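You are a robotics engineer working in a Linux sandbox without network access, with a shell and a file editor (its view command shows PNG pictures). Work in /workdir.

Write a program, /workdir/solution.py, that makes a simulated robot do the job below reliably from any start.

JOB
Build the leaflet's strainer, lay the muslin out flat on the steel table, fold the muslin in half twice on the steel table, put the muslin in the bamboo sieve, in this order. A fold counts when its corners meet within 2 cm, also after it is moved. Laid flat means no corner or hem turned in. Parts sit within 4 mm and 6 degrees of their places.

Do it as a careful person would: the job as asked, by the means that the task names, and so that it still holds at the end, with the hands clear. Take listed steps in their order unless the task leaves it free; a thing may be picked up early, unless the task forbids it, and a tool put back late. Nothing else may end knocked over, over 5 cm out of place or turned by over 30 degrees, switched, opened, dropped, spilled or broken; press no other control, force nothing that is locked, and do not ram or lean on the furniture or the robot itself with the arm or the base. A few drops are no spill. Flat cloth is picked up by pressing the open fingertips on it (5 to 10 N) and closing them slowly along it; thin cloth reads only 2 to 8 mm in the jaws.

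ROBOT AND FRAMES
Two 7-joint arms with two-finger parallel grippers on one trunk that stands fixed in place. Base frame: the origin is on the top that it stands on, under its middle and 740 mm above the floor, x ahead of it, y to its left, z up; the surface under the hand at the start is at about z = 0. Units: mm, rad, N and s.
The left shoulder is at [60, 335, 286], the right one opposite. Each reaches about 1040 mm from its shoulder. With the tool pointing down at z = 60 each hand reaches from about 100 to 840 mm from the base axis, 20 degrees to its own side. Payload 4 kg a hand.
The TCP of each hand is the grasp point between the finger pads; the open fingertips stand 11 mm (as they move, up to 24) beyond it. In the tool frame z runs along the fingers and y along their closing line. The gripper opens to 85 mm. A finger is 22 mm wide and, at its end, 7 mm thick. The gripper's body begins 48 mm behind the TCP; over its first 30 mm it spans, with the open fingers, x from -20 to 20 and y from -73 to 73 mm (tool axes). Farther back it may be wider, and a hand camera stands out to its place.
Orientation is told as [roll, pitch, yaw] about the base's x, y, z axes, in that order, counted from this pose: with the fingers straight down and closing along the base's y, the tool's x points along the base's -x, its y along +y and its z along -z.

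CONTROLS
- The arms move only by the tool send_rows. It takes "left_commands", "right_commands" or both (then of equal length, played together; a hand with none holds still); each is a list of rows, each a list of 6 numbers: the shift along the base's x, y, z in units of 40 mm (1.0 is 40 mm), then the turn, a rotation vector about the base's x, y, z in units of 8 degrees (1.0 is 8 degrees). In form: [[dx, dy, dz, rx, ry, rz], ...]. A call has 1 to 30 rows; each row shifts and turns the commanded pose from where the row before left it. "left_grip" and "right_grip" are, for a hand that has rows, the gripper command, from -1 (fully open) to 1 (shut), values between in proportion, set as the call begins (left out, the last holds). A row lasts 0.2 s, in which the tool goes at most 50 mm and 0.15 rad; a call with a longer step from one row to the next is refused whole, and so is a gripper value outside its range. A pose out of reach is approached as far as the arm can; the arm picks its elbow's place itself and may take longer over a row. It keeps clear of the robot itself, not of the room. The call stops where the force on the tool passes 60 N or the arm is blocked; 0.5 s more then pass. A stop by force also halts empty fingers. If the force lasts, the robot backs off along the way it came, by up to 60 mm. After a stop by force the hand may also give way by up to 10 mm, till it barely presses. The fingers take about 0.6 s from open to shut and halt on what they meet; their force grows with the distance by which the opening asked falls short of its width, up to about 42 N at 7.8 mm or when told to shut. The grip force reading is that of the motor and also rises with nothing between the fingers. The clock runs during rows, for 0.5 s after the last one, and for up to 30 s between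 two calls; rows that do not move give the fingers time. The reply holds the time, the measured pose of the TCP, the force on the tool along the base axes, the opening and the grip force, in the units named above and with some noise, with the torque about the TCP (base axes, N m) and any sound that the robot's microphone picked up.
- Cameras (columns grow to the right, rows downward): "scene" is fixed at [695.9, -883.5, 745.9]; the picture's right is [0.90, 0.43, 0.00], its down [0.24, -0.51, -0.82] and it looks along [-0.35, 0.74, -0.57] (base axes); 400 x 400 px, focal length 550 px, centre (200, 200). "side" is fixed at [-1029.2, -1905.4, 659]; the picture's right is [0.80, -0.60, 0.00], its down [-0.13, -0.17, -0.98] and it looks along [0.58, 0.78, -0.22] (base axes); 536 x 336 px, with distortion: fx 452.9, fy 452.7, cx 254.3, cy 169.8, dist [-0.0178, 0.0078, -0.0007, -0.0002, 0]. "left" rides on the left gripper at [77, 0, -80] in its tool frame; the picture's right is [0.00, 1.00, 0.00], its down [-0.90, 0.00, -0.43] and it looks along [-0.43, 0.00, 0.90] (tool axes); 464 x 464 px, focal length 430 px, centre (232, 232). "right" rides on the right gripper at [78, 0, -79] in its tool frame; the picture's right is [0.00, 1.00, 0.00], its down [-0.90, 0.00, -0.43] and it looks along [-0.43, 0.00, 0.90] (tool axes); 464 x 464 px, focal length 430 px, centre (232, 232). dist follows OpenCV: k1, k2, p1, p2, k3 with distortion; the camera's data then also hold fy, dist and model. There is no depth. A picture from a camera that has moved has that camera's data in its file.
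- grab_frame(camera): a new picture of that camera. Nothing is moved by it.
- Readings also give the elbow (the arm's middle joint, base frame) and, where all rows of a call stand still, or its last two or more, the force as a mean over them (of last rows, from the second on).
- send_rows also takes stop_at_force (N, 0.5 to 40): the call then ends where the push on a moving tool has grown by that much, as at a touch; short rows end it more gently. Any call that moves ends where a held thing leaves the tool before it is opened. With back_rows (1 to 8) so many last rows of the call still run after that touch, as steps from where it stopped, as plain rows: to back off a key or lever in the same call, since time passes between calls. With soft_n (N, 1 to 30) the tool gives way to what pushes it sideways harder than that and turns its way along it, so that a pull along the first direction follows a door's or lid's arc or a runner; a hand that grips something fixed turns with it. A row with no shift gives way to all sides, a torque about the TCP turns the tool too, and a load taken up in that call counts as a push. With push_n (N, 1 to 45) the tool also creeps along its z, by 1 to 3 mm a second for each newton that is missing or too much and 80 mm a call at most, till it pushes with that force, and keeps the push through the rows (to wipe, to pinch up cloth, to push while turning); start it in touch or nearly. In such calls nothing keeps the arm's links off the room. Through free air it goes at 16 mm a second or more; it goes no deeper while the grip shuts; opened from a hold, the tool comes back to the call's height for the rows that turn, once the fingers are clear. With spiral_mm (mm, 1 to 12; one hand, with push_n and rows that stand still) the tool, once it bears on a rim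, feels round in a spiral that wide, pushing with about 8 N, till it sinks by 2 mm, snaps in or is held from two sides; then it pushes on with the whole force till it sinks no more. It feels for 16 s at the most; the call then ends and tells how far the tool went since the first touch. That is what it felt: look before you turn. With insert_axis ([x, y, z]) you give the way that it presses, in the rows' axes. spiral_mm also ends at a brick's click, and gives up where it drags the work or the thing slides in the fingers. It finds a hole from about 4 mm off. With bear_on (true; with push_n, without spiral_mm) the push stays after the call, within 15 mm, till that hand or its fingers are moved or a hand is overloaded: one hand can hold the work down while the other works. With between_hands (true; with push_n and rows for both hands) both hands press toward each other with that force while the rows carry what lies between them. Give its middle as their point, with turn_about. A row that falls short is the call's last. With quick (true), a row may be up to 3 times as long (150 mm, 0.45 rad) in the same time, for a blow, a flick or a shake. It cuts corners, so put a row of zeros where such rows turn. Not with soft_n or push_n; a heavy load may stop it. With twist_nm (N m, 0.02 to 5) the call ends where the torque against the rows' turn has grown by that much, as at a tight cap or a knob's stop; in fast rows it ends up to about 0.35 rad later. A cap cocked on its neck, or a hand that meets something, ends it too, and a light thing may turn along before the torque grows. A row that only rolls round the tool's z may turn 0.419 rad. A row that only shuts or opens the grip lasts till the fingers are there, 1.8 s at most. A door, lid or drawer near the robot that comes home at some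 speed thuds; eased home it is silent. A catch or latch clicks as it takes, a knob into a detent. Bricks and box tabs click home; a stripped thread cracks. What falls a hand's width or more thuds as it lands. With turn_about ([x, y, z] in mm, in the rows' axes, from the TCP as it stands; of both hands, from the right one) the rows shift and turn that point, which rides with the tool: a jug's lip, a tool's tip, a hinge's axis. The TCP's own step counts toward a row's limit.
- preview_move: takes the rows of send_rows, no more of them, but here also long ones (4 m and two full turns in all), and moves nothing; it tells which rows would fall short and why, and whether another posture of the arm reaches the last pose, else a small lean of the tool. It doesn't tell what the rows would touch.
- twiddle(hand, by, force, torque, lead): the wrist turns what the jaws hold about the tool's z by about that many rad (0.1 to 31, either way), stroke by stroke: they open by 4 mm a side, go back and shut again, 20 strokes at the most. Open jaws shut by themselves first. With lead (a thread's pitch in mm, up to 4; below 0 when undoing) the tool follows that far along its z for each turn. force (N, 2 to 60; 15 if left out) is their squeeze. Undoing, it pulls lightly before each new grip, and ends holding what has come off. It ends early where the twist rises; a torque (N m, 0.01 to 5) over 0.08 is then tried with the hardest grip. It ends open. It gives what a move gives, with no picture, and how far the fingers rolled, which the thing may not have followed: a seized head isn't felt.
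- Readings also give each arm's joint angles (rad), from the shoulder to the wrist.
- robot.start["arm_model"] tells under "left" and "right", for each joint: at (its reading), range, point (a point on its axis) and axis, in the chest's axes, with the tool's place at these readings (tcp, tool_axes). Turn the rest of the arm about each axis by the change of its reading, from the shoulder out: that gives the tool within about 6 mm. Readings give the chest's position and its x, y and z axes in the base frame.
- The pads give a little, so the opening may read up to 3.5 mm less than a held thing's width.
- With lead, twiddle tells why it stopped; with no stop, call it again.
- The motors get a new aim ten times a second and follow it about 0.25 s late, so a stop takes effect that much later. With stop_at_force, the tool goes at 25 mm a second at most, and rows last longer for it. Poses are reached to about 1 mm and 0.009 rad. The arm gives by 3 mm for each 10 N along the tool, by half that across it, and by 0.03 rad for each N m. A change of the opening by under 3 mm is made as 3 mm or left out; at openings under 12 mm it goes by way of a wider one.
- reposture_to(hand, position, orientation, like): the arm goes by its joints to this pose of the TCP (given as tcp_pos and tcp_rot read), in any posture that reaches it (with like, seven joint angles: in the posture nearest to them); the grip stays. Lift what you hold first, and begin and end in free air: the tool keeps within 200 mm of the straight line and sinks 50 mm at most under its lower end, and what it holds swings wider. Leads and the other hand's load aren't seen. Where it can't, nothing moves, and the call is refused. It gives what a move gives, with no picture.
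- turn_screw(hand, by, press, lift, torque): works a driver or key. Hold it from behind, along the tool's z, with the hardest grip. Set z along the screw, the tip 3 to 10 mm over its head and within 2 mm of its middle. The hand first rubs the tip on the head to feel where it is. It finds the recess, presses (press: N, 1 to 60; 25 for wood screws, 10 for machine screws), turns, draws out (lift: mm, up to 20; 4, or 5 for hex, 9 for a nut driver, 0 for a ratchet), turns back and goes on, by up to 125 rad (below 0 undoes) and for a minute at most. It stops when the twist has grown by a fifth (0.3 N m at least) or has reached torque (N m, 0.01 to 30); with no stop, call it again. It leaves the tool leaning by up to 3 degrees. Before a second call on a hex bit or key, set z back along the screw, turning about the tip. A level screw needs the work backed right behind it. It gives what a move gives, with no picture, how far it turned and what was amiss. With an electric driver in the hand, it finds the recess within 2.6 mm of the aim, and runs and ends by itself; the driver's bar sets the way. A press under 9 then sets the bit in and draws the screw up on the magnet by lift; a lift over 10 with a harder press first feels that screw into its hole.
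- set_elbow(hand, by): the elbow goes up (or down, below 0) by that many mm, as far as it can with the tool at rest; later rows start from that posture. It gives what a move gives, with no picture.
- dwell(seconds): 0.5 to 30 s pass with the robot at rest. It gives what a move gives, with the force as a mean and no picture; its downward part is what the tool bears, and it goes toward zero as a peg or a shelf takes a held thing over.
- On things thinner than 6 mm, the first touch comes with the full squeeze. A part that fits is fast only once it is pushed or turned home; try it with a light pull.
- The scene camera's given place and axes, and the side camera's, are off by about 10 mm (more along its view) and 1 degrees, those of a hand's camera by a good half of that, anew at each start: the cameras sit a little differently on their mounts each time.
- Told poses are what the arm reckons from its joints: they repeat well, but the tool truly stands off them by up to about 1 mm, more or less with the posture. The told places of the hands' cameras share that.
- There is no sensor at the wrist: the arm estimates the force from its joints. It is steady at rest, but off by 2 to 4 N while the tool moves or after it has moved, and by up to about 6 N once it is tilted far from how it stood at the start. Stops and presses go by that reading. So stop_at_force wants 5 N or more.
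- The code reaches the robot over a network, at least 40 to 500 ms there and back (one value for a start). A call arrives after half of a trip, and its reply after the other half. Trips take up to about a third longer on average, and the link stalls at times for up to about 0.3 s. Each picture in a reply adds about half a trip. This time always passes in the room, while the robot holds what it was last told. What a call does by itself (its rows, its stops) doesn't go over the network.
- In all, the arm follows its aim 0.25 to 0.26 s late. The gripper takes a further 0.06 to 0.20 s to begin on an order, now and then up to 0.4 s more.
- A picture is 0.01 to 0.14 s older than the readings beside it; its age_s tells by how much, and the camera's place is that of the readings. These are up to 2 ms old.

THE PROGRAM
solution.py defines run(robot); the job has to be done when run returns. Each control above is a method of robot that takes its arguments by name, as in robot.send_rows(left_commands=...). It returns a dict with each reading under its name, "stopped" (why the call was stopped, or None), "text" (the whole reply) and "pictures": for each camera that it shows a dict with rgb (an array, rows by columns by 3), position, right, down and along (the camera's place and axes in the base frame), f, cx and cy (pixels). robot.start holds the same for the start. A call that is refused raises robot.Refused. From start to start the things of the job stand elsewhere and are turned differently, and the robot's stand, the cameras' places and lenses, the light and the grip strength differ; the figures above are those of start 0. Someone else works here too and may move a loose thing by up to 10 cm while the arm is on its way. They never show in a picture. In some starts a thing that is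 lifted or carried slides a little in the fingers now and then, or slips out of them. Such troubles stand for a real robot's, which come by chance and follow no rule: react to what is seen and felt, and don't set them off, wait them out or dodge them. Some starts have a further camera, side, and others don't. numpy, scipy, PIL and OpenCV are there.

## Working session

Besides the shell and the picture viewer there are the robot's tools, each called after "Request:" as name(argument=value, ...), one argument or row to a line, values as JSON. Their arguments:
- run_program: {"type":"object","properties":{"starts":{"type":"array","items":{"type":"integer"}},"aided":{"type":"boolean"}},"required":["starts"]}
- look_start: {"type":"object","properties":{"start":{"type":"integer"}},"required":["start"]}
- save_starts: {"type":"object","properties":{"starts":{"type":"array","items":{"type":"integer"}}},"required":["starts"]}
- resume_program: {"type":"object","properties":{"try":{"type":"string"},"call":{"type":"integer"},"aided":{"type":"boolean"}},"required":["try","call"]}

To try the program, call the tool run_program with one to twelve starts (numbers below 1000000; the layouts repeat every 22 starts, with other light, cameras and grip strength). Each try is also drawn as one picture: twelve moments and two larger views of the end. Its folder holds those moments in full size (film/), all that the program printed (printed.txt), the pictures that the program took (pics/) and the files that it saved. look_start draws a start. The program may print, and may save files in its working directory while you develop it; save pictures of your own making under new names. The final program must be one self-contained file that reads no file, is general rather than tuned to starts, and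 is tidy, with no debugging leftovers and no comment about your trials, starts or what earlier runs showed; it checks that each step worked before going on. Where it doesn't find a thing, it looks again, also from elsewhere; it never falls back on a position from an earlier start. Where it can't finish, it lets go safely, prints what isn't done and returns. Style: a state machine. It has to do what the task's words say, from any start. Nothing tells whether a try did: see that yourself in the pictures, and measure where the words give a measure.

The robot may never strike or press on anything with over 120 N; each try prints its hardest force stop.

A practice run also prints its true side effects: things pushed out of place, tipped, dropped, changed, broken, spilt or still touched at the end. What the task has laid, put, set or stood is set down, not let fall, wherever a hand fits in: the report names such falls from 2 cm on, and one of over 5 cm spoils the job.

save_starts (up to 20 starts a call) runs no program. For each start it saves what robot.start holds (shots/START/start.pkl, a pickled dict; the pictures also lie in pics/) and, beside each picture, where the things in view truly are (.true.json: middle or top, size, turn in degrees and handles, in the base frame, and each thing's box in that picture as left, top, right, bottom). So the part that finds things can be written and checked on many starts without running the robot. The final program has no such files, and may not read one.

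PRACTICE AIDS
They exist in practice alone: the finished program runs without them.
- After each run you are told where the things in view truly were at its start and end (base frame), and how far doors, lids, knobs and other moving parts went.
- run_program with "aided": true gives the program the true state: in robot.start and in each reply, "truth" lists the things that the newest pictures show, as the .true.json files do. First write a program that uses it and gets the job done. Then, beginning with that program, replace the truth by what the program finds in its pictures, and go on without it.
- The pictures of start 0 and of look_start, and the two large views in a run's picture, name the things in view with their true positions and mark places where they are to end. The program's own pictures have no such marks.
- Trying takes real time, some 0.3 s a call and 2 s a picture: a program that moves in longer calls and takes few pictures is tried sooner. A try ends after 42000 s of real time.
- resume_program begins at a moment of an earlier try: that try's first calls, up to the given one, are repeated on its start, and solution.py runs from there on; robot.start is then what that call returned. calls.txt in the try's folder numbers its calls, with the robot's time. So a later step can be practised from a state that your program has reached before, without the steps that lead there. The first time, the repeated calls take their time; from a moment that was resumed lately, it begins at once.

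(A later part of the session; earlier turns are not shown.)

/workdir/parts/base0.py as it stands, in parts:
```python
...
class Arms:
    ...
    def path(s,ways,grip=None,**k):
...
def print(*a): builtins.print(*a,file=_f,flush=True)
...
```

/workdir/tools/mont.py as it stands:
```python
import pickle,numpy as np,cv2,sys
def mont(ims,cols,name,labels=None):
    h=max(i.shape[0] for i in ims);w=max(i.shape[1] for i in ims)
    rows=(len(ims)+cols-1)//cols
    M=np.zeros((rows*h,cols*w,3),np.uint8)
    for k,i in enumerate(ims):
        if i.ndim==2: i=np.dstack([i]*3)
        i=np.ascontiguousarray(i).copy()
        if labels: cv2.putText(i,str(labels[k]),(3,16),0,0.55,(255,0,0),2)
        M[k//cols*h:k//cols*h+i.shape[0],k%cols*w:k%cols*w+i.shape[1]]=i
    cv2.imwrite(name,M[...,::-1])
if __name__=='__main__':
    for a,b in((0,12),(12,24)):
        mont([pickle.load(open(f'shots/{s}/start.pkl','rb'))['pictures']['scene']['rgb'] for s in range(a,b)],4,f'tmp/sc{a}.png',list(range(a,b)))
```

View /workdir/tmp/v.png

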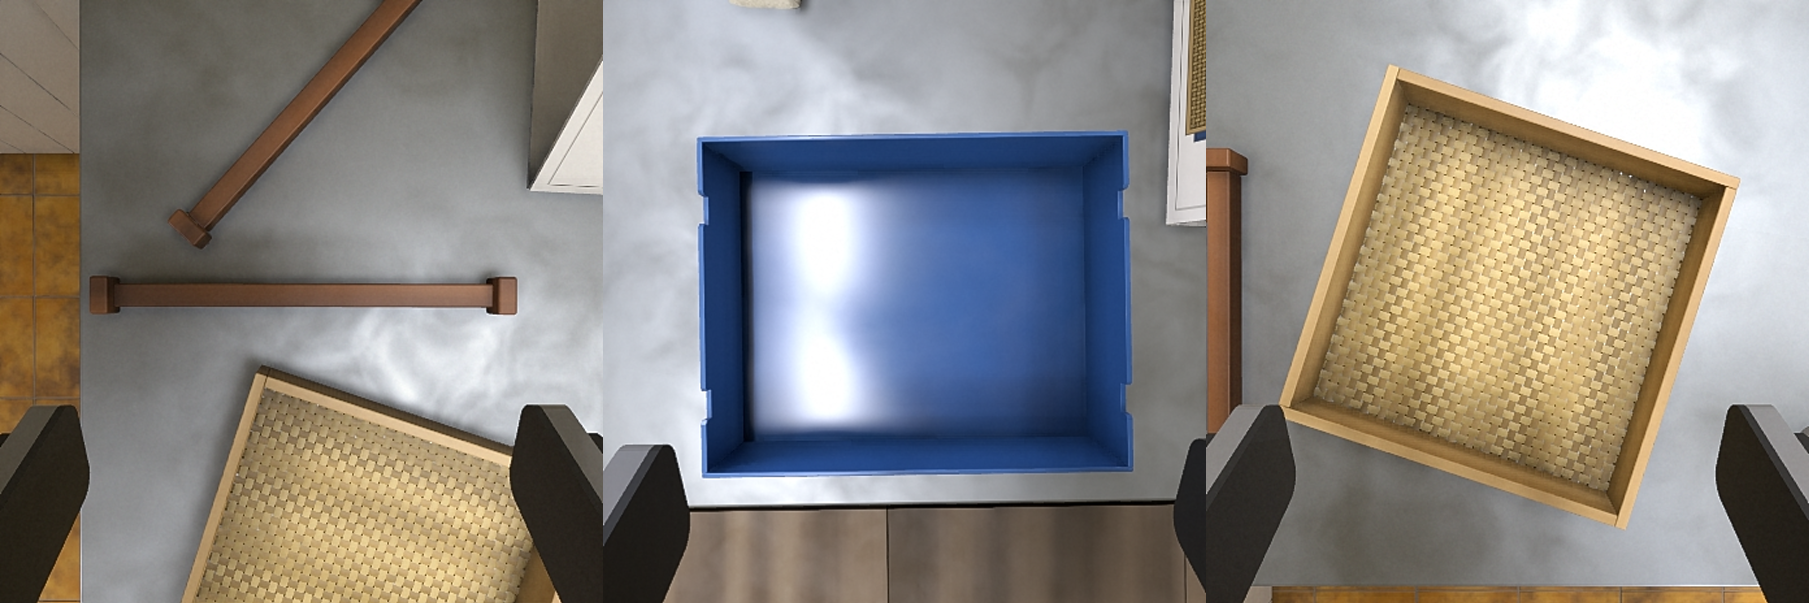

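```bash
cd /workdir && mkdir -p src && cat > src/10_geometry.py <<'E'
"""Builds the strainer, spreads the muslin, folds it twice and lays it in the sieve.

Lengths are in mm and angles in degrees, in the base frame. A pose is an array
[x, y, z, yaw, pitch, roll]; for a thing, x, y, z is the middle of its underside.
"""
import itertools
from dataclasses import dataclass, field
from functools import cached_property
from typing import Callable

import cv2
import numpy as np
from scipy.optimize import least_squares
from scipy.spatial.transform import Rotation

HANDS = ("left", "right")
OTHER = {"left": "right", "right": "left"}
SIDE = {"left": 1, "right": -1}


class Setback(Exception):
    """A step did not work, but may be tried again."""


# ---------------------------------------------------------------- geometry

def pose(x=0.0, y=0.0, z=0.0, yaw=0.0, pitch=0.0, roll=0.0):
    return np.array([x, y, z, yaw, pitch, roll], float)


def axes_of(p):
    """The rotation matrix of a pose."""
    (cy, cp, cr), (sy, sp, sr) = np.cos(np.radians(p[3:])), np.sin(np.radians(p[3:]))
    return np.array([[cy * cp, cy * sp * sr - sy * cr, cy * sp * cr + sy * sr],
                     [sy * cp, sy * sp * sr + cy * cr, sy * sp * cr - cy * sr],
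                     [-sp, cp * sr, cp * cr]])


def to_base(p, points):
    return np.asarray(points, float) @ axes_of(p).T + p[:3]


def to_local(p, points):
    return (np.asarray(points, float) - p[:3]) @ axes_of(p)


def wrap(angle, period=360.0):
    return (angle + period / 2) % period - period / 2


def length(v):
    return np.linalg.norm(v, axis=-1)


def unit(v):
    v = np.asarray(v, float)
    return v / (length(v)[..., None] + 1e-9)


def heading(v):
    return np.degrees(np.arctan2(v[1], v[0]))


def direction(angle):
    return np.array([np.cos(np.radians(angle)), np.sin(np.radians(angle))])


def across(v):
    """A vector of the plane, turned a quarter to the left."""
    return np.stack([-v[..., 1], v[..., 0]], axis=-1)


def at_height(points, z):
    points = np.asarray(points, float)[..., :2]
    return np.concatenate([points, np.broadcast_to(z, points.shape[:-1])[..., None]], axis=-1)


def box_corners(box):
    return np.array(list(itertools.product(*box)), float)
E
cat > src/20_vision.py <<'E'


# ---------------------------------------------------------------- pictures

@dataclass(frozen=True)
class Grid:
    """A map of the table top: rows run along x, columns along y."""
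    low: tuple
    high: tuple
    cell: float

    @cached_property
    def points(self):
        spans = [np.arange(a, b, self.cell) for a, b in zip(self.low, self.high)]
        return np.stack(np.meshgrid(*spans, indexing="ij"), axis=-1)

    def pixel(self, points):
        return ((np.asarray(points)[..., :2] - self.low) / self.cell)[..., ::-1]

    def place(self, pixels):
        return np.asarray(pixels)[..., ::-1] * self.cell + self.low


ROOM = Grid((-100, -620), (800, 700), 3.0)


def sample(image, pixels):
    """The image's values at an array (n, m, 2) of pixels, and 0 outside it."""
    pixels = np.clip(pixels, -1e4, 1e4).astype(np.float32)
    return cv2.remap(image.astype(np.float32), pixels[..., 0], pixels[..., 1], cv2.INTER_LINEAR)


class View:
    """A hand camera's picture. `mount` is that camera's error: a shift and a small turn."""

    def __init__(self, picture, hand, mount):
        self.hand, self.mount = hand, mount
        self.rgb = np.asarray(picture["rgb"], np.float32)
        self.told_place = np.array(picture["position"], float)
        self.told_axes = np.array([picture["right"], picture["down"], picture["along"]], float).T
        self.focal, self.centre = picture["f"], np.array([picture["cx"], picture["cy"]]) - 0.5
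        self.clear = np.zeros(self.rgb.shape[:2], np.uint8)
        self.clear[2:-2, 2:-2] = 1

    def camera(self, mount=None):
        mount = self.mount if mount is None else mount
        return self.told_place + self.told_axes @ mount[:3], self.told_axes @ axes_of(mount)

    def project(self, points, mount=None):
        place, axes = self.camera(mount)
        local = (np.asarray(points) - place) @ axes
        return self.centre + self.focal * local[..., :2] / np.maximum(local[..., 2:], 1.0)

    def rays(self, pixels):
        return unit(at_height((np.asarray(pixels) - self.centre) / self.focal, 1.0) @ self.camera()[1].T)

    def hide(self, points):
        """Leaves out what a solid with these corners covers."""
        place, axes = self.camera()
        ahead = points[(points - place) @ axes[:, 2] > 15]
        if len(ahead) > 2:
            cv2.fillConvexPoly(self.clear, cv2.convexHull(self.project(ahead).astype(np.int32)), 0)

    def from_above(self, image, grid, z):
        """The image laid on the plane at height z, and where on it the camera has a clear view."""
        pixels = self.project(at_height(grid.points, z))
        seen = sample(self.clear, pixels) > 0.99
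        return sample(image, pixels) * seen, seen

    @cached_property
    def tint(self):
        """How much redder and how much yellower each pixel is than the steel."""
        logs = np.log(cv2.GaussianBlur(self.rgb, (0, 0), 0.8) + 8)
        red, yellow = logs[..., 0] - logs[..., 1], logs[..., 1] - logs[..., 2]
        grey = (self.clear > 0) & (logs[..., 1] > 4) & (self.rgb.max(axis=2) < 245)
        counts, reds, yellows = np.histogram2d(red[grey], yellow[grey], 40, [(-0.2, 0.14), (-0.25, 0.14)])
        i, j = np.unravel_index(cv2.GaussianBlur(counts, (0, 0), 2).argmax(), counts.shape)
        return red - reds[i], yellow - yellows[j]

    @cached_property
    def warmth(self):
        """Red against blue, whatever the brightness."""
        r, _, b = cv2.split(cv2.GaussianBlur(self.rgb, (0, 0), 0.6))
        return (r - b) / (r + b + 60)


def finger_boxes(opening):
    """The room that the two fingers take, in the hand's frame."""
    inner, outer = opening / 2 - 5, opening / 2 + 45
    return [((-17, 17), (inner * side, outer * side), (opening / 8 - 28, 45)) for side in (-1, 1)]


# ---------------------------------------------------------------- rigid parts

@dataclass(frozen=True)
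class Shape:
    name: str
    boxes: tuple        # each as its spans along x, y and z
    period: float       # the turn after which it looks the same
    warm: int           # 1 where it is redder than the steel, -1 where it is bluer
    coloured: Callable  # tells from a pixel's tint whether it may be of this part

    @cached_property
    def size(self):
        return np.ptp(np.vstack([box_corners(box) for box in self.boxes]), axis=0)


PAN = Shape("pan", (((-120, 120), (-95, 95), (0, 75)),), 180, -1,
            lambda red, yellow: red + yellow < -0.35)
SIEVE = Shape("sieve", (((-108, 108), (-108, 108), (0, 42)),), 90, 1,
              lambda red, yellow: (red > 0.08) & (red < 0.4) & (yellow > 0.27) & (yellow > red))
BATTEN = Shape("batten", (((-121, 121), (-8, 8), (0, 17)), ((121, 133.5), (-12, 12), (0, 26)),
                          ((-133.5, -121), (-12, 12), (0, 26))), 180, 1,
               lambda red, yellow: (red > 0.2) & (yellow < red + 0.06))

ON_A_TOP = pose(300, 300, 0.01, 60, 0.01, 0.01)     # how far a fit may change each part of a pose
ANYHOW = pose(30, 30, 10, 15, 5, 0.01)
MOUNT_PLAY = pose(6, 6, 8, 0.7, 0.7, 0.7)


@dataclass
class Thing:
    shape: Shape
    pose: np.ndarray
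    play: np.ndarray = field(default_factory=ON_A_TOP.copy)
    seen: float = 0.0   # how much of its outline was in view: 1 is once round
    match: float = 0.0  # the share of that which lay on an edge in the picture

    @property
    def found(self):
        return self.seen > 0.45 and self.match > 0.6

    def solids(self, margin=0.0):
        return [to_base(self.pose, box_corners(np.array(box) + [-margin, margin])) for box in self.shape.boxes]


def outline_points(thing, view):
    """Points of the thing's silhouette in its own frame, and their outward normals in the picture."""
    corners = [box_corners(box) for box in thing.shape.boxes]
    pixels = [view.project(to_base(thing.pose, c)).astype(np.float32) for c in corners]
    hulls = [cv2.convexHull(p, returnPoints=False)[:, 0] for p in pixels]
    points, normals = [], []
    for k, hull in enumerate(hulls):
        others = [pixels[j][hulls[j]] for j in range(len(hulls)) if j != k]
        for a, b in zip(hull, np.roll(hull, -1)):
            edge = corners[k][b] - corners[k][a]
            count = int(min(length(edge) / 3, length(pixels[k][b] - pixels[k][a]) / 2.5))
            along = corners[k][a] + np.outer((np.arange(count) + 1) / (count + 1), edge)
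            normal = -across(unit(pixels[k][b] - pixels[k][a]))
            for point, pixel in zip(along, view.project(to_base(thing.pose, along))):
                if all(cv2.pointPolygonTest(other, tuple(pixel), True) < -2 for other in others):
                    points.append(point)
                    normals.append(normal)
    return np.reshape(points, (-1, 3)), np.reshape(normals, (-1, 2))


def find_edges(thing, view, reach):
    """Pairs the silhouette's points with the colour edges found within `reach` pixels of them."""
    points, normals = outline_points(thing, view)
    if not len(points):
        return points, normals, normals, 0.0, 0.0
    steps = np.arange(-reach - 1, reach + 1.01, 0.25)
    pixels = view.project(to_base(thing.pose, points))
    lines = pixels[:, None] + steps[:, None] * normals[:, None]
    visible = sample(view.clear, lines).min(axis=1) > 0.99
    profile = sample(view.warmth, lines) * thing.shape.warm
    drop = profile[:, :-8] - profile[:, 8:]
    peak = (drop * (1 - 0.4 * np.abs(steps[4:-4]) / reach)).argmax(axis=1)
    height = drop[np.arange(len(drop)), peak]
    near = np.abs(np.arange(drop.shape[1]) - peak[:, None]) <= 8
    weights = np.maximum(drop - 0.5 * height[:, None], 0) * near + 1e-12
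    offsets = weights @ steps[4:-4] / weights.sum(axis=1)
    good = visible & (height > 0.025)
    found = pixels + offsets[:, None] * normals
    return points[good], normals[good], found[good], visible.mean(), (good & (np.abs(offsets) < 1.6)).mean()


def fit(things, views, reaches=(14, 7, 4, 3), calibrate=False):
    """Moves the things, and with `calibrate` the cameras' mounts too, till the outlines fit the pictures."""
    mounts = {view.hand: view.mount for view in views} if calibrate else {}
    unknowns = [thing.pose for thing in things] + list(mounts.values())
    first = np.array([thing.pose for thing in things] + [pose() for _ in mounts])
    play = np.array([thing.play for thing in things] + [MOUNT_PLAY for _ in mounts])

    def misfit(change, edges):
        values = first + change.reshape(-1, 6) * play
        mount_of = dict(zip(mounts, values[len(things):]))
        errors = np.concatenate([
            ((view.project(to_base(values[k], points), mount_of.get(view.hand)) - found) * normals).sum(axis=1)
            for k, view, (points, normals, found, _, _) in edges])
        return np.concatenate([errors / (1 + errors ** 2) ** 0.25, 2 * change])

    for reach in reaches:
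        edges = [(k, view, find_edges(thing, view, reach)) for k, thing in enumerate(things) for view in views]
        change = least_squares(misfit, ((unknowns - first) / play).ravel(), args=(edges,),
                               x_scale="jac", max_nfev=12).x
        for unknown, value in zip(unknowns, first + change.reshape(-1, 6) * play):
            unknown[:] = value
    for thing in things:
        seen, hit = np.sum([find_edges(thing, view, 3)[3:] for view in views], axis=0)
        thing.seen, thing.match = seen, hit / (seen + 1e-9)


def candidates(shape, views, z=0.0, count=3):
    """The likeliest places, by colour and size, of a part that stands at height z."""
    votes, seen = np.zeros((2,) + ROOM.points.shape[:2], np.float32)
    for view in views:
        colour, clear = view.from_above(shape.coloured(*view.tint), ROOM, z + 0.7 * shape.size[2])
        votes += (2 * colour - 1) * clear
        seen += clear
    votes /= np.maximum(seen, 1)
    half = np.array([shape.size[0], np.ptp(shape.boxes[0][1])]) / 2
    offsets = Grid((-180, -180), (181, 181), ROOM.cell).points
    yaws, scores = np.arange(0, shape.period, 3.0), []
    for yaw in yaws:
        beyond = (np.abs(offsets @ axes_of(pose(yaw=yaw))[:2, :2]) - half).max(axis=-1)
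        inside, rim = (beyond < 0) & (beyond > -30), (beyond > 5) & (beyond < 20)
        scores.append(cv2.filter2D(votes, -1, (inside / inside.sum() - rim / rim.sum()) / 2,
                                   borderType=cv2.BORDER_CONSTANT))
    best, turn, things = np.max(scores, axis=0), np.argmax(scores, axis=0), []
    while len(things) < count and best.max() > 0.35:
        cell = np.unravel_index(best.argmax(), best.shape)
        things.append(Thing(shape, pose(*ROOM.points[cell], z, yaws[turn[cell]])))
        local = to_local(things[-1].pose, at_height(ROOM.points, z))[..., :2]
        best[(np.abs(local) < half * [1.5, 1] + 14).all(axis=-1)] = 0
    return things


def find(shape, views, z=0.0):
    """All parts of this shape that the views show standing at height z."""
    things = []
    for thing in candidates(shape, views, z):
        fit([thing], views)
        if thing.found and all(length((thing.pose - other.pose)[:2]) > 15 for other in things):
            things.append(thing)
    return things
E
cat > tools/lib.py <<'E'
import glob,pickle,sys,time
sys.path.insert(0,'/workdir/tools')
from mont import mont
for f in sorted(glob.glob('/workdir/src/[1-8]*.py')): exec(compile(open(f).read(),f,'exec'))
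np.set_printoptions(precision=1,suppress=True,linewidth=200)
def load(f,mounts):
    r=pickle.load(open(f,'rb')); h,p=list(r['pictures'].items())[0]; a=r['arms']
    v=View(p,h,mounts[h]); rr=np.degrees(a[h+'_tcp_rot']); q=pose(*a[h+'_tcp_pos'],*rr[::-1])
    for b in finger_boxes(a[h+'_gripper_width']): v.hide(to_base(q,box_corners(b)))
    v.truth=r.get('truth'); v.arms=a
    return v
def draw(v,things,sc=1):
    im=cv2.resize(v.rgb.astype(np.uint8),None,fx=sc,fy=sc,interpolation=cv2.INTER_CUBIC)
    m=cv2.resize(v.clear,im.shape[1::-1])==0; im[m]=im[m]//2+np.array([0,60,0],np.uint8)
    for t in things:
        P,_=outline_points(t,v)
        for p in v.project(to_base(t.pose,P)): cv2.circle(im,tuple(int(x) for x in np.clip((p+.5)*sc,-1e4,1e4)),0 if sc<1.5 else 1,(0,255,0),-1)
    return im
E
cat > tools/t_rigid.py <<'E'
exec(open('/workdir/tools/lib.py').read())
for s in (1,2,3,7,9,12,14,15,17,20):
    d=f'runs/008_start{s}/'; mounts={h:pose() for h in HANDS}
    V={n:load(d+n+'.pkl',mounts) for n in 's0 s1 s2 s3 cl0 cl1 cl2 cr0 cr1 cr2 b0 b1'.split()}
    T=pickle.load(open(d+'start.pkl','rb'))['truth']
    t0=time.time()
    sv=[V[n] for n in ('s0','s1','s2','s3')]
    C={sh.name:candidates(sh,sv) for sh in (PAN,SIEVE,BATTEN)}
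    pan,sieve=C['pan'][0],C['sieve'][0]
    t1=time.time()
    fit([pan,sieve],sv+[V[n] for n in 'cl0 cl1 cl2 cr0 cr1 cr2'.split()],(26,14,7,4,3),True)
    t2=time.time()
    B=find(BATTEN,[V['b0'],V['b1']])
    print(s,[len(c) for c in C.values()],'t %.1f %.1f %.1f'%(t1-t0,t2-t1,time.time()-t2),mounts['left'],mounts['right'])
    for t in [pan,sieve]+B:
        g=min([x for x in T if 'centre' in x],key=lambda x:length(np.array(x['centre'][:2])-t.pose[:2]))
        print('   ',t.shape.name,t.pose[:2]-g['centre'][:2],'%.1f'%wrap(t.pose[3]-g['yaw'],t.shape.period),'seen %.2f match %.2f'%(t.seen,t.match),end='')
    print()
    pickle.dump(mounts,open(d+'mounts.pk','wb'))
E
python3 tools/t_rigid.py
```

```text
1 [1, 1, 2] t 1.9 1.7 0.9 [-1.6 -0.6  0.4 -0.2 -0.  -0.2] [ 1.3 -1.9 -8.1 -0.2 -0.2  0.4]
    pan [-0.6 -1.3] 0.1 seen 3.77 match 0.77    sieve [0.1 0.4] 0.1 seen 4.44 match 0.99    batten [0.  0.6] -0.4 seen 2.00 match 0.62    batten [-0.   1.3] -0.0 seen 1.77 match 0.70
2 [1, 2, 2] t 1.8 2.0 1.1 [  1.5   2.1 -16.2  -0.3   0.1  -0.7] [ 1.  11.6  0.9 -0.1  0.6  1.6]
    pan [1.2 0.1] 0.0 seen 3.84 match 0.78    sieve [2.8 3.9] 0.0 seen 4.97 match 0.78
3 [1, 2, 2] t 1.5 1.6 1.0 [ -6.    5.  -17.1  -0.1  -0.   -0.1] [ 4.7  9.7  4.5 -0.5 -0.3  0.6]
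    pan [-0.  -0.2] 0.1 seen 3.90 match 0.85    sieve [ 0.8 -0.4] 0.4 seen 4.94 match 0.99    batten [1.1 0. ] 0.3 seen 1.92 match 0.72    batten [ 0.2 -1.2] 0.4 seen 1.58 match 0.78
7 [1, 1, 2] t 1.8 1.9 1.0 [ -4.1   5.3 -13.3  -0.3  -0.1   0.1] [ 0.  -0.3 -5.6  0.  -0.3 -0.6]
    pan [0.6 0.4] 0.2 seen 4.05 match 0.76    sieve [0.  0.8] 0.3 seen 5.01 match 1.00    batten [0.6 0.4] -0.2 seen 2.00 match 0.77    batten [0.9 0.6] 0.3 seen 1.74 match 0.76
9 [1, 2, 2] t 1.6 1.8 0.9 [ 0.2  2.9  3.6 -0.1  0.  -0.1] [-1.7  1.1 20.5  0.6 -0.5 -0. ]
    pan [-23.5  26.1] 89.6 seen 3.94 match 0.32    sieve [0.8 0.7] -0.0 seen 4.99 match 1.00    batten [1.8 0.3] 0.4 seen 1.72 match 0.79    batten [1.5 0.3] 0.0 seen 1.75 match 0.74
12 [1, 1, 2] t 1.9 1.7 1.0 [-0.4  0.5  0.8  0.1 -0.5  0.1] [ 1.9 -1.1  6.5 -0.  -0.6 -0.1]
    pan [0.6 0. ] 0.2 seen 3.96 match 0.75    sieve [0.1 0.2] 0.3 seen 4.78 match 1.00    batten [0.1 0.1] 0.5 seen 1.71 match 0.76    batten [-0.6  0.6] 0.2 seen 1.92 match 0.73
14 [1, 1, 2] t 1.8 1.8 1.1 [ 5.8  4.4  5.4 -0.4 -0.8  0.3] [ 4.2  5.6  1.3  0.  -0.1  0.2]
    pan [-0.   0.5] 0.4 seen 4.01 match 0.76    sieve [-0.7  0.1] 0.4 seen 4.62 match 0.92    batten [-0.2  0.9] -0.6 seen 1.90 match 0.75    batten [-1.2 -0.6] 0.2 seen 1.53 match 0.66
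15 [1, 2, 2] t 1.7 2.0 1.0 [ 3.6  3.1 -1.3  0.5  0.4  0.6] [-2.1 -4.3 12.  -0.1  0.1 -0.2]
    pan [0.1 0.3] 0.2 seen 3.82 match 0.82    sieve [0.2 0.5] 0.2 seen 5.00 match 1.00    batten [ 1.1 -0.1] 0.1 seen 1.80 match 0.84    batten [0.7 1.1] -0.3 seen 1.23 match 0.77
17 [1, 1, 2] t 1.9 1.8 0.8 [  1.4  -0.3 -17.2   0.4   0.1  -0.3] [-5.2 -2.4 -1.9 -0.3 -0.1 -0.1]
    pan [ 0.8 -0.1] 0.1 seen 3.99 match 0.68    sieve [0.7 0.5] 0.2 seen 4.92 match 1.00    batten [1.4 0.7] -0.2 seen 1.48 match 0.79    batten [1.2 0.9] 0.2 seen 1.77 match 0.77
20 [1, 2, 2] t 1.5 1.9 1.1 [-0.3  1.9 -0.   0.1  0.1 -0. ] [ -2.3   1.2 -10.4  -0.4   0.2  -0.4]
    pan [0.8 0.2] 0.1 seen 3.81 match 0.72    sieve [-0.4 -0.1] -0.3 seen 4.08 match 0.97    batten [ 0.5 -0.4] -0.3 seen 1.86 match 0.75    batten [ 0.8 -0.2] -0.2 seen 1.52 match 0.77
```

```bash
cd /workdir && cat > tools/t2.py <<'E'
exec(open('/workdir/tools/lib.py').read())
s=17
d=f'runs/008_start{s}/'; mounts=pickle.load(open(d+'mounts.pk','rb'))
V={n:load(d+n+'.pkl',mounts) for n in 's0 s1 s2 s3 cl0 cl1 cl2 cr0 cr1 cr2 b0 b1'.split()}
P=find(PAN,[V['cr0'],V['cr1'],V['cr2']]); B=find(BATTEN,[V['b0'],V['b1']])
mont([draw(V['cr0'],P,2),draw(V['b0'],B,2)],2,'tmp/v.png')
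for n in 's0 s2 cl0 cl1 cl2 b0'.split():
    v=load(f'runs/008_start2/{n}.pkl',mounts); print(n,[(t['name'],t['centre']) for t in v.truth if 'sieve' in t['name'] and 'centre' in t])
E
python3 tools/t2.py
```

```text
s0 [('sieve batten', [411.0, 173.0, 13.0]), ('sieve batten', [571.0, 226.0, 13.0]), ('bamboo sieve', [206.0, 151.0, 21.0])]
s2 [('sieve batten', [411.0, 173.0, 13.0]), ('sieve batten', [571.0, 226.0, 13.0]), ('bamboo sieve', [206.0, 151.0, 21.0])]
cl0 [('sieve batten', [411.0, 173.0, 13.0]), ('sieve batten', [571.0, 226.0, 13.0]), ('bamboo sieve', [206.0, 151.0, 21.0])]
cl1 [('sieve batten', [411.0, 173.0, 13.0]), ('sieve batten', [571.0, 226.0, 13.0]), ('bamboo sieve', [206.0, 151.0, 21.0])]
cl2 [('sieve batten', [411.0, 173.0, 13.0]), ('sieve batten', [571.0, 226.0, 13.0]), ('bamboo sieve', [206.0, 151.0, 21.0])]
b0 [('sieve batten', [411.0, 173.0, 13.0]), ('sieve batten', [571.0, 226.0, 13.0]), ('bamboo sieve', [206.0, 151.0, 21.0])]
```

View /workdir/tmp/v.png

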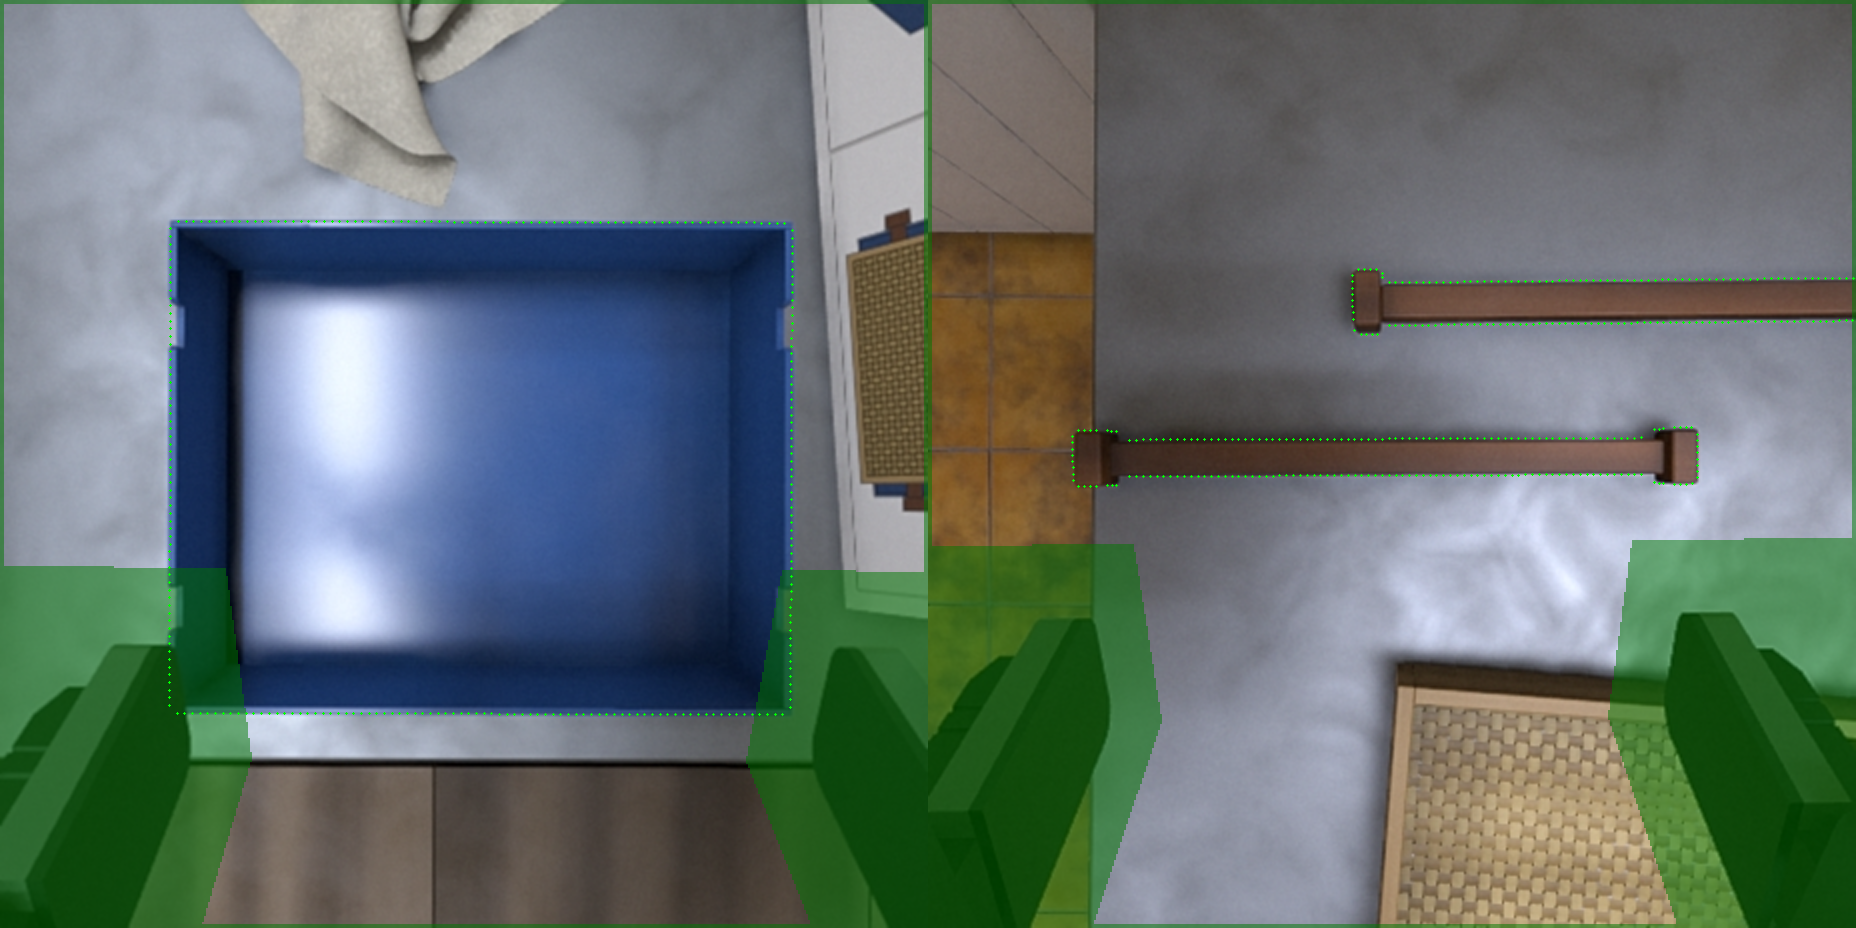

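```bash
cd /workdir && python3 - <<'E'
import re
s=open('src/20_vision.py').read()
s=s.replace('''class View:
''','''def without_fringes(rgb):
    """Scales the red and the blue of a picture so that their edges lie on those of the green."""
    def detail(channel):
        return (cv2.GaussianBlur(channel, (0, 0), 1) - cv2.GaussianBlur(channel, (0, 0), 2))[8:-8, 8:-8]

    channels = list(cv2.split(np.asarray(rgb, np.float32)))
    size, green = channels[1].shape[::-1], detail(channels[1])
    for k in (0, 2):
        scaled = (cv2.warpAffine(channels[k], cv2.getRotationMatrix2D((size[0] / 2, size[1] / 2), 0, scale), size,
                                 flags=cv2.INTER_CUBIC, borderMode=cv2.BORDER_REPLICATE)
                  for scale in np.linspace(0.994, 1.006, 17))
        channels[k] = max(scaled, key=lambda c: cv2.matchTemplate(detail(c), green, cv2.TM_CCORR_NORMED)[0, 0])
    return np.clip(cv2.merge(channels), 0, 255)


class View:
''').replace('self.rgb = np.asarray(picture["rgb"], np.float32)','self.rgb = without_fringes(picture["rgb"])')
open('src/20_vision.py','w').write(s)
E
cat > tools/t2.py <<'E'
exec(open('/workdir/tools/lib.py').read())
def detail(channel): return (cv2.GaussianBlur(channel, (0, 0), 1) - cv2.GaussianBlur(channel, (0, 0), 2))[8:-8, 8:-8]
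for s in (1,2,3,7,9,12,14,15,17,20):
  out=[]
  for n in ('s0','cl0','b0','cr0','m0'):
    ch=cv2.split(list(pickle.load(open(f'runs/008_start{s}/{n}.pkl','rb'))['pictures'].values())[0]['rgb'].astype(np.float32)); g=detail(ch[1])
    for k in (0,2):
        sc=np.linspace(.992,1.008,33)
        c=[np.corrcoef(detail(cv2.warpAffine(ch[k],cv2.getRotationMatrix2D((232,232),0,x),(464,464),flags=cv2.INTER_CUBIC,borderMode=1)).ravel(),g.ravel())[0,1] for x in sc]
        out.append((sc[np.argmax(c)]-1)*1000)
  print(s,np.array(out))
t=time.time(); v=load('runs/008_start9/s1.pkl',{h:pose() for h in HANDS}); print(time.time()-t)
E
python3 tools/t2.py; python3 tools/t_rigid.py
```

```text
1 [0. 0. 0. 0. 0. 0. 0. 0. 0. 0.]
2 [0. 0. 0. 0. 0. 0. 0. 0. 0. 0.]
3 [0. 0. 0. 0. 0. 0. 0. 0. 0. 0.]
7 [0. 0. 0. 0. 0. 0. 0. 0. 0. 0.]
9 [0. 0. 0. 0. 0. 0. 0. 0. 0. 0.]
12 [0. 0. 0. 0. 0. 0. 0. 0. 0. 0.]
14 [ 0.   0.   0.   0.   0.  -0.5  0.   0.   0.   0. ]
15 [ 0.  -0.5  0.   0.   0.   0.   0.   0.   0.   0. ]
17 [ 0.   0.   0.   0.   0.  -0.5  0.   0.   0.   0. ]
20 [0. 0. 0. 0. 0. 0. 0. 0. 0. 0.]
0.44014525413513184
1 [1, 1, 2] t 1.7 1.4 0.8 [-1.6 -0.6  0.4 -0.2 -0.  -0.2] [ 1.3 -1.9 -8.1 -0.2 -0.2  0.4]
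    pan [-0.6 -1.3] 0.1 seen 3.77 match 0.77    sieve [0.1 0.4] 0.1 seen 4.44 match 0.99    batten [0.  0.6] -0.4 seen 2.00 match 0.62    batten [-0.   1.3] -0.0 seen 1.77 match 0.70
2 [1, 2, 2] t 2.0 2.2 1.1 [  1.5   2.1 -16.2  -0.3   0.1  -0.7] [ 1.  11.6  0.9 -0.1  0.6  1.6]
    pan [1.2 0.1] 0.0 seen 3.84 match 0.78    sieve [2.8 3.9] 0.0 seen 4.97 match 0.78
3 [1, 2, 2] t 2.0 1.5 1.0 [ -6.    5.  -17.1  -0.1  -0.   -0.1] [ 4.7  9.7  4.5 -0.5 -0.3  0.6]
    pan [-0.  -0.2] 0.1 seen 3.90 match 0.85    sieve [ 0.8 -0.4] 0.4 seen 4.94 match 0.99    batten [1.1 0. ] 0.3 seen 1.92 match 0.72    batten [ 0.2 -1.2] 0.4 seen 1.58 match 0.78
7 [1, 1, 2] t 1.6 2.0 1.1 [ -4.1   5.3 -13.3  -0.3  -0.1   0.1] [ 0.  -0.3 -5.6  0.  -0.3 -0.6]
    pan [0.6 0.4] 0.2 seen 4.05 match 0.76    sieve [0.  0.8] 0.3 seen 5.01 match 1.00    batten [0.6 0.4] -0.2 seen 2.00 match 0.77    batten [0.9 0.6] 0.3 seen 1.74 match 0.76
9 [1, 2, 2] t 1.7 2.1 1.0 [ 0.2  2.9  3.6 -0.1  0.  -0.1] [-1.7  1.1 20.5  0.6 -0.5 -0. ]
    pan [-23.5  26.1] 89.6 seen 3.94 match 0.32    sieve [0.8 0.7] -0.0 seen 4.99 match 1.00    batten [1.8 0.3] 0.4 seen 1.72 match 0.79    batten [1.5 0.3] 0.0 seen 1.75 match 0.74
12 [1, 1, 2] t 1.9 2.1 1.0 [-0.4  0.5  0.8  0.1 -0.5  0.1] [ 1.9 -1.1  6.5 -0.  -0.6 -0.1]
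    pan [0.6 0. ] 0.2 seen 3.96 match 0.75    sieve [0.1 0.2] 0.3 seen 4.78 match 1.00    batten [0.1 0.1] 0.5 seen 1.71 match 0.76    batten [-0.6  0.6] 0.2 seen 1.92 match 0.73
14 [1, 1, 2] t 1.8 2.0 0.9 [ 5.8  4.4  5.4 -0.4 -0.8  0.3] [ 4.2  5.6  1.3  0.  -0.1  0.2]
    pan [-0.   0.5] 0.4 seen 4.01 match 0.76    sieve [-0.7  0.1] 0.4 seen 4.62 match 0.92    batten [-0.2  0.9] -0.6 seen 1.90 match 0.75    batten [-1.2 -0.6] 0.2 seen 1.53 match 0.66
15 [1, 2, 2] t 2.0 1.9 1.0 [ 3.6  3.1 -1.3  0.5  0.4  0.6] [-2.1 -4.3 12.  -0.1  0.1 -0.2]
    pan [0.1 0.3] 0.2 seen 3.82 match 0.82    sieve [0.2 0.5] 0.2 seen 5.00 match 1.00    batten [ 1.1 -0.1] 0.1 seen 1.80 match 0.84    batten [0.7 1.1] -0.3 seen 1.23 match 0.77
17 [1, 1, 2] t 1.9 1.9 1.1 [  1.4  -0.3 -17.2   0.4   0.1  -0.3] [-5.2 -2.4 -1.9 -0.3 -0.1 -0.1]
    pan [ 0.8 -0.1] 0.1 seen 3.99 match 0.68    sieve [0.7 0.5] 0.2 seen 4.92 match 1.00    batten [1.4 0.8] -0.2 seen 1.48 match 0.79    batten [1.2 0.9] 0.2 seen 1.77 match 0.77
20 [1, 2, 2] t 1.9 1.7 1.0 [-0.3  1.9 -0.   0.1  0.1 -0. ] [ -2.3   1.2 -10.4  -0.4   0.2  -0.4]
    pan [0.8 0.2] 0.1 seen 3.81 match 0.72    sieve [-0.4 -0.1] -0.3 seen 4.08 match 0.97    batten [ 0.5 -0.4] -0.3 seen 1.86 match 0.75    batten [ 0.8 -0.2] -0.2 seen 1.52 match 0.77
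```

```bash
cd /workdir && python3 - <<'E'
s=open('src/20_vision.py').read()
a=s.index('def without_fringes'); b=s.index('class View:')
s=s[:a]+s[b:]
s=s.replace('self.rgb = without_fringes(picture["rgb"])','self.rgb = np.asarray(picture["rgb"], np.float32)')
open('src/20_vision.py','w').write(s)
E
cat > tools/t2.py <<'E'
exec(open('/workdir/tools/lib.py').read())
ims=[]
for s in (1,17,20):
    d=f'runs/008_start{s}/'; mounts=pickle.load(open(d+'mounts.pk','rb'))
    for sh,n in ((PAN,'cr0'),(PAN,'cr1'),(SIEVE,'cl0'),(BATTEN,'b0')):
        v=load(d+n+'.pkl',mounts); t=candidates(sh,[v])[0]; fit([t],[v])
        P,N=outline_points(t,v); px=v.project(to_base(t.pose,P)); st=np.arange(-7,7.01,.25)
        L=px[:,None]+st[:,None]*N[:,None]
        a=sample(v.rgb,L).transpose(1,0,2).astype(np.uint8); w=sample(v.warmth,L).T*sh.warm; w=np.dstack([np.clip(60+w*500,0,255).astype(np.uint8)]*3)
        im=np.hstack([cv2.resize(x,(700,80),interpolation=cv2.INTER_NEAREST) for x in (a,w)]); im[40,::6]=(255,0,0); im[-2:]=0
        ims.append(im)
mont(ims,1,'tmp/v.png')
E
python3 tools/t2.py
```

```text
(no output)
```

View /workdir/tmp/v.png

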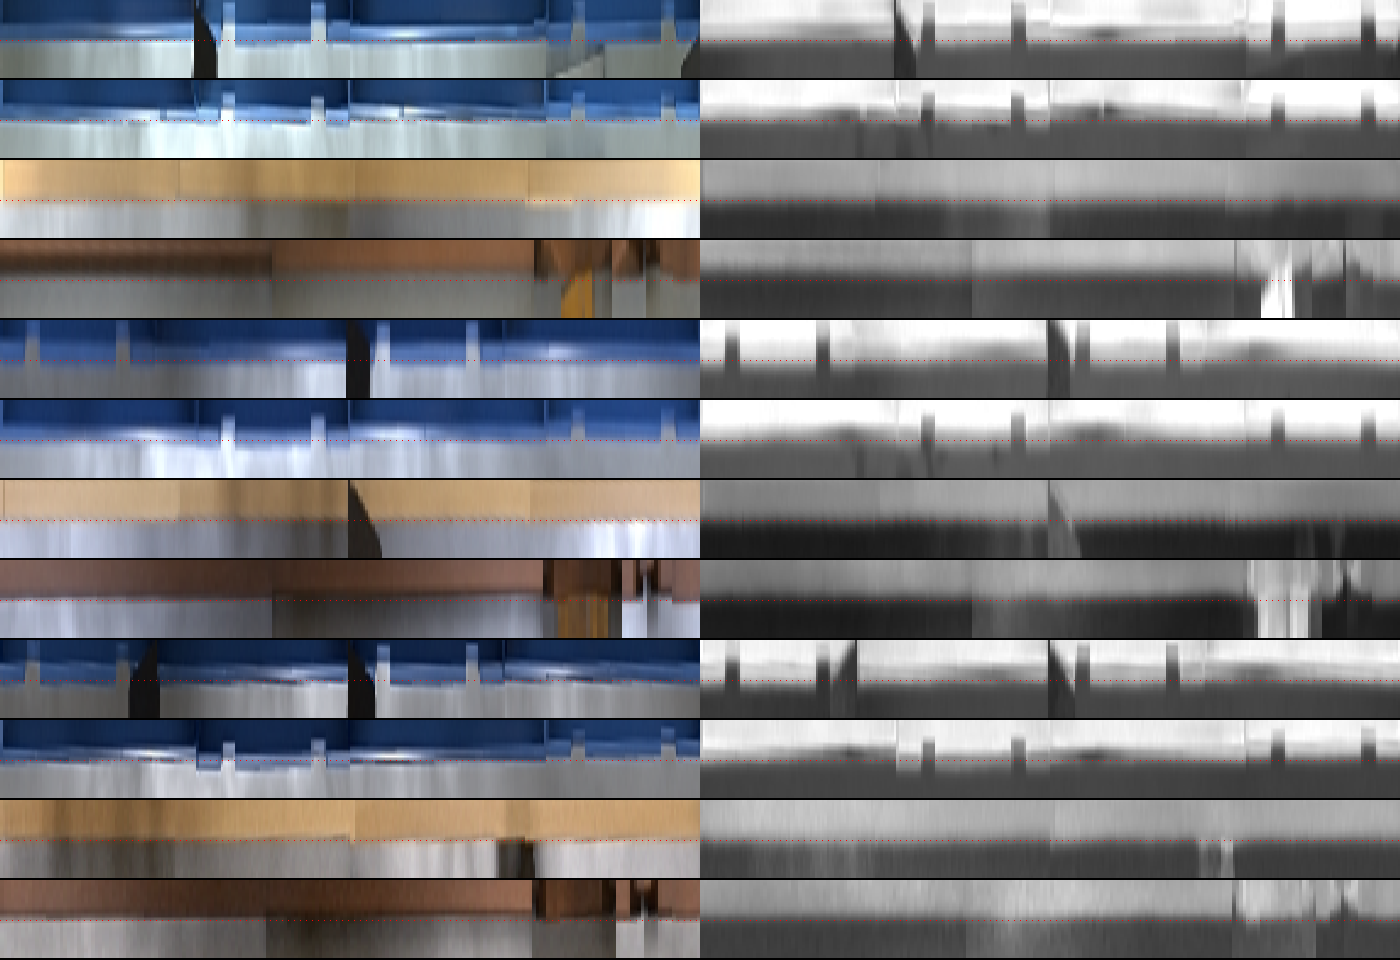

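```bash
cd /workdir && python3 - <<'E'
s=open('src/20_vision.py').read()
a=s.index('    @cached_property\n    def tint'); b=s.index('def finger_boxes')
s=s[:a]+'''    @cached_property
    def balanced(self):
        """The picture, coloured so that the steel is grey."""
        logs = np.log(cv2.GaussianBlur(self.rgb, (0, 0), 1.0) + 1)
        red, yellow = logs[..., 0] - logs[..., 1], logs[..., 1] - logs[..., 2]
        grey = (self.clear > 0) & (logs[..., 1] > 4) & (self.rgb.max(axis=2) < 245)
        counts, reds, yellows = np.histogram2d(red[grey], yellow[grey], 50, [(-0.2, 0.14), (-0.26, 0.14)])
        i, j = np.unravel_index(cv2.GaussianBlur(counts, (0, 0), 2).argmax(), counts.shape)
        return self.rgb * np.exp([-reds[i:i + 2].mean(), 0, yellows[j:j + 2].mean()]).astype(np.float32)

    @cached_property
    def tint(self):
        """How much redder and how much yellower each pixel is than the steel."""
        r, g, b = cv2.split(np.log(cv2.GaussianBlur(self.balanced, (0, 0), 0.8) + 8))
        return r - g, g - b

    @cached_property
    def warmth(self):
        """Red against blue, little changed by shade."""
        r, _, b = cv2.split(cv2.GaussianBlur(self.balanced, (0, 0), 0.6))
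        return (r - b) / (r + b + 250)


'''+s[b:]
s=s.replace('height > 0.025','height > 0.014').replace('z + 0.7 * shape.size[2]','z + shape.boxes[0][2][1]')
s=s.replace('def misfit(change, edges):','def misfit(change, edges, reach):').replace('errors / (1 + errors ** 2) ** 0.25','errors / (1 + (4 * errors / reach) ** 2) ** 0.35').replace('args=(edges,)','args=(edges, reach)')
s=s.replace('(-8, 8), (0, 17)','(-7.5, 7.5), (0.5, 17)').replace('(-12, 12), (0, 26)','(-11.5, 11.5), (0.5, 25)')
s=s.replace('opening / 8 - 28','opening / 7 - 27').replace('opening / 2 - 5,','opening / 2 - 3,').replace('(-17, 17), (inner','(-15, 15), (inner')
open('src/20_vision.py','w').write(s)
E
sed -i 's/(26,14,7,4,3)/(26,20,14,7,4,3)/' tools/t_rigid.py; python3 tools/t_rigid.py
```

```text
1 [1, 1, 2] t 1.8 1.9 1.0 [-1.4 -0.5  0.4 -0.3 -0.  -0.2] [ 1.3 -1.5 -7.4 -0.2 -0.2  0.5]
    pan [-0.7 -1.1] -0.0 seen 3.94 match 0.84    sieve [0.1 0.3] 0.1 seen 4.66 match 0.99    batten [-0.   0.1] -0.4 seen 2.00 match 0.94    batten [-0.   0.8] -0.0 seen 1.84 match 0.73
2 [1, 2, 2] t 1.6 1.9 0.8 [-0.6  4.5 -5.4 -0.2  0.4 -0.3] [ 3.   5.2  4.7 -0.2  0.3  0.7]
    pan [-0.3  0.1] 0.2 seen 3.95 match 0.80    sieve [-0.5  0.6] -0.0 seen 4.90 match 1.00    batten [-1.1  1.2] 0.2 seen 1.59 match 0.81    batten [-1.   0.5] -0.2 seen 1.70 match 0.98
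3 [1, 2, 2] t 1.9 2.0 0.9 [ -6.3   4.7 -17.2  -0.1   0.   -0.2] [ 4.8  9.4  4.8 -0.4 -0.3  0.5]
    pan [-0.1 -0.2] 0.1 seen 4.04 match 0.89    sieve [ 0.7 -0.5] 0.4 seen 5.04 match 0.96    batten [ 1.  -0.3] 0.3 seen 1.92 match 0.93    batten [ 0.2 -1. ] 0.4 seen 1.62 match 0.80
7 [1, 1, 2] t 1.8 2.3 1.0 [ -4.1   5.3 -13.4  -0.3  -0.1   0.1] [-0.7  0.5 -4.9 -0.  -0.2 -0.5]
    pan [0.5 0.5] 0.3 seen 4.18 match 0.85    sieve [-0.   0.8] 0.3 seen 5.09 match 0.99    batten [0.5 0.3] -0.2 seen 2.00 match 0.90    batten [0.8 0.8] 0.3 seen 1.82 match 0.77
9 [1, 2, 2] t 1.8 1.9 1.0 [ 0.7  3.   3.5 -0.1 -0.  -0.1] [-3.1 -0.2 19.3  0.5 -0.3 -0.1]
    pan [ 0.7 -0.7] 0.1 seen 3.97 match 0.88    sieve [0.8 0.6] -0.1 seen 5.06 match 1.00    batten [1.7 0.3] 0.3 seen 1.72 match 0.87    batten [1.5 0.3] -0.0 seen 1.85 match 0.85
12 [1, 1, 2] t 1.8 2.2 1.0 [-0.6  0.2  0.6  0.1 -0.5  0. ] [ 1.6 -0.7  7.1 -0.1 -0.6 -0. ]
    pan [0.5 0.1] 0.3 seen 4.09 match 0.84    sieve [0.  0.1] 0.3 seen 4.97 match 0.99    batten [-0.7  0.2] 0.2 seen 1.92 match 0.98    batten [0.  0.3] 0.4 seen 1.75 match 0.79
14 [1, 1, 2] t 1.8 2.2 0.9 [ 5.6  4.3  5.3 -0.4 -0.8  0.3] [ 1.8  4.1  2.3  0.3  0.2 -0.1]
    pan [-0.4  0.5] 0.1 seen 4.15 match 0.85    sieve [-0.7  0.1] 0.4 seen 4.81 match 0.98    batten [-0.3  0.7] -0.5 seen 1.91 match 0.88    batten [-1.2 -0.4] 0.2 seen 1.57 match 0.86
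15 [1, 1, 2] t 1.7 2.0 0.9 [ 3.5  2.8 -1.5  0.5  0.4  0.5] [-2.1 -4.4 12.5  0.   0.1 -0.2]
    pan [0.  0.3] 0.1 seen 3.95 match 0.89    sieve [0.1 0.5] 0.1 seen 5.08 match 1.00    batten [0.7 0.9] -0.3 seen 1.29 match 0.81    batten [0.8 0. ] 0.0 seen 1.80 match 0.97
17 [1, 1, 2] t 1.7 2.2 0.9 [  1.3  -0.4 -17.3   0.4   0.1  -0.4] [-5.1 -2.1 -0.9 -0.2 -0.1 -0.1]
    pan [ 0.6 -0. ] 0.1 seen 4.14 match 0.79    sieve [0.7 0.4] 0.2 seen 5.03 match 1.00    batten [1.3 0.6] -0.2 seen 1.52 match 0.78    batten [1.  0.8] 0.1 seen 1.77 match 0.82
20 [1, 2, 2] t 2.0 2.2 1.0 [-0.7  1.9 -0.2  0.1  0.1 -0. ] [-1.9  1.4 -9.5 -0.4  0.1 -0.4]
    pan [0.6 0.2] 0.0 seen 3.93 match 0.87    sieve [-0.4 -0.2] -0.3 seen 4.35 match 0.97    batten [ 0.4 -0.4] -0.2 seen 1.86 match 0.81    batten [ 0.9 -0. ] -0.1 seen 1.64 match 0.77
```

```bash
cd /workdir && cat > tools/t2.py <<'E'
exec(open('/workdir/tools/lib.py').read())
ims=[]
for s in (1,3,9,14,17,20):
    d=f'runs/008_start{s}/'; mounts=pickle.load(open(d+'mounts.pk','rb'))
    V=[load(d+n+'.pkl',mounts) for n in ('s0','s1','s2','s3')]
    acc=0;n=0;ye=[]
    for v in V:
        a,k=v.from_above(v.tint[1],ROOM,0); ye.append(np.where(k,a,np.nan))
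        px=v.project(at_height(ROOM.points,0)); acc=acc+sample(v.balanced,px)*k[...,None]; n=n+k
    ims+=[np.clip(acc/np.maximum(n,1)[...,None],0,255).astype(np.uint8)[::-1,::-1],np.clip(np.nan_to_num(80+np.nanmin(ye,0)*700),0,255).astype(np.uint8)[::-1,::-1]]
mont(ims,4,'tmp/v.png')
E
python3 -W ignore tools/t2.py
```

```text
(no output)
```

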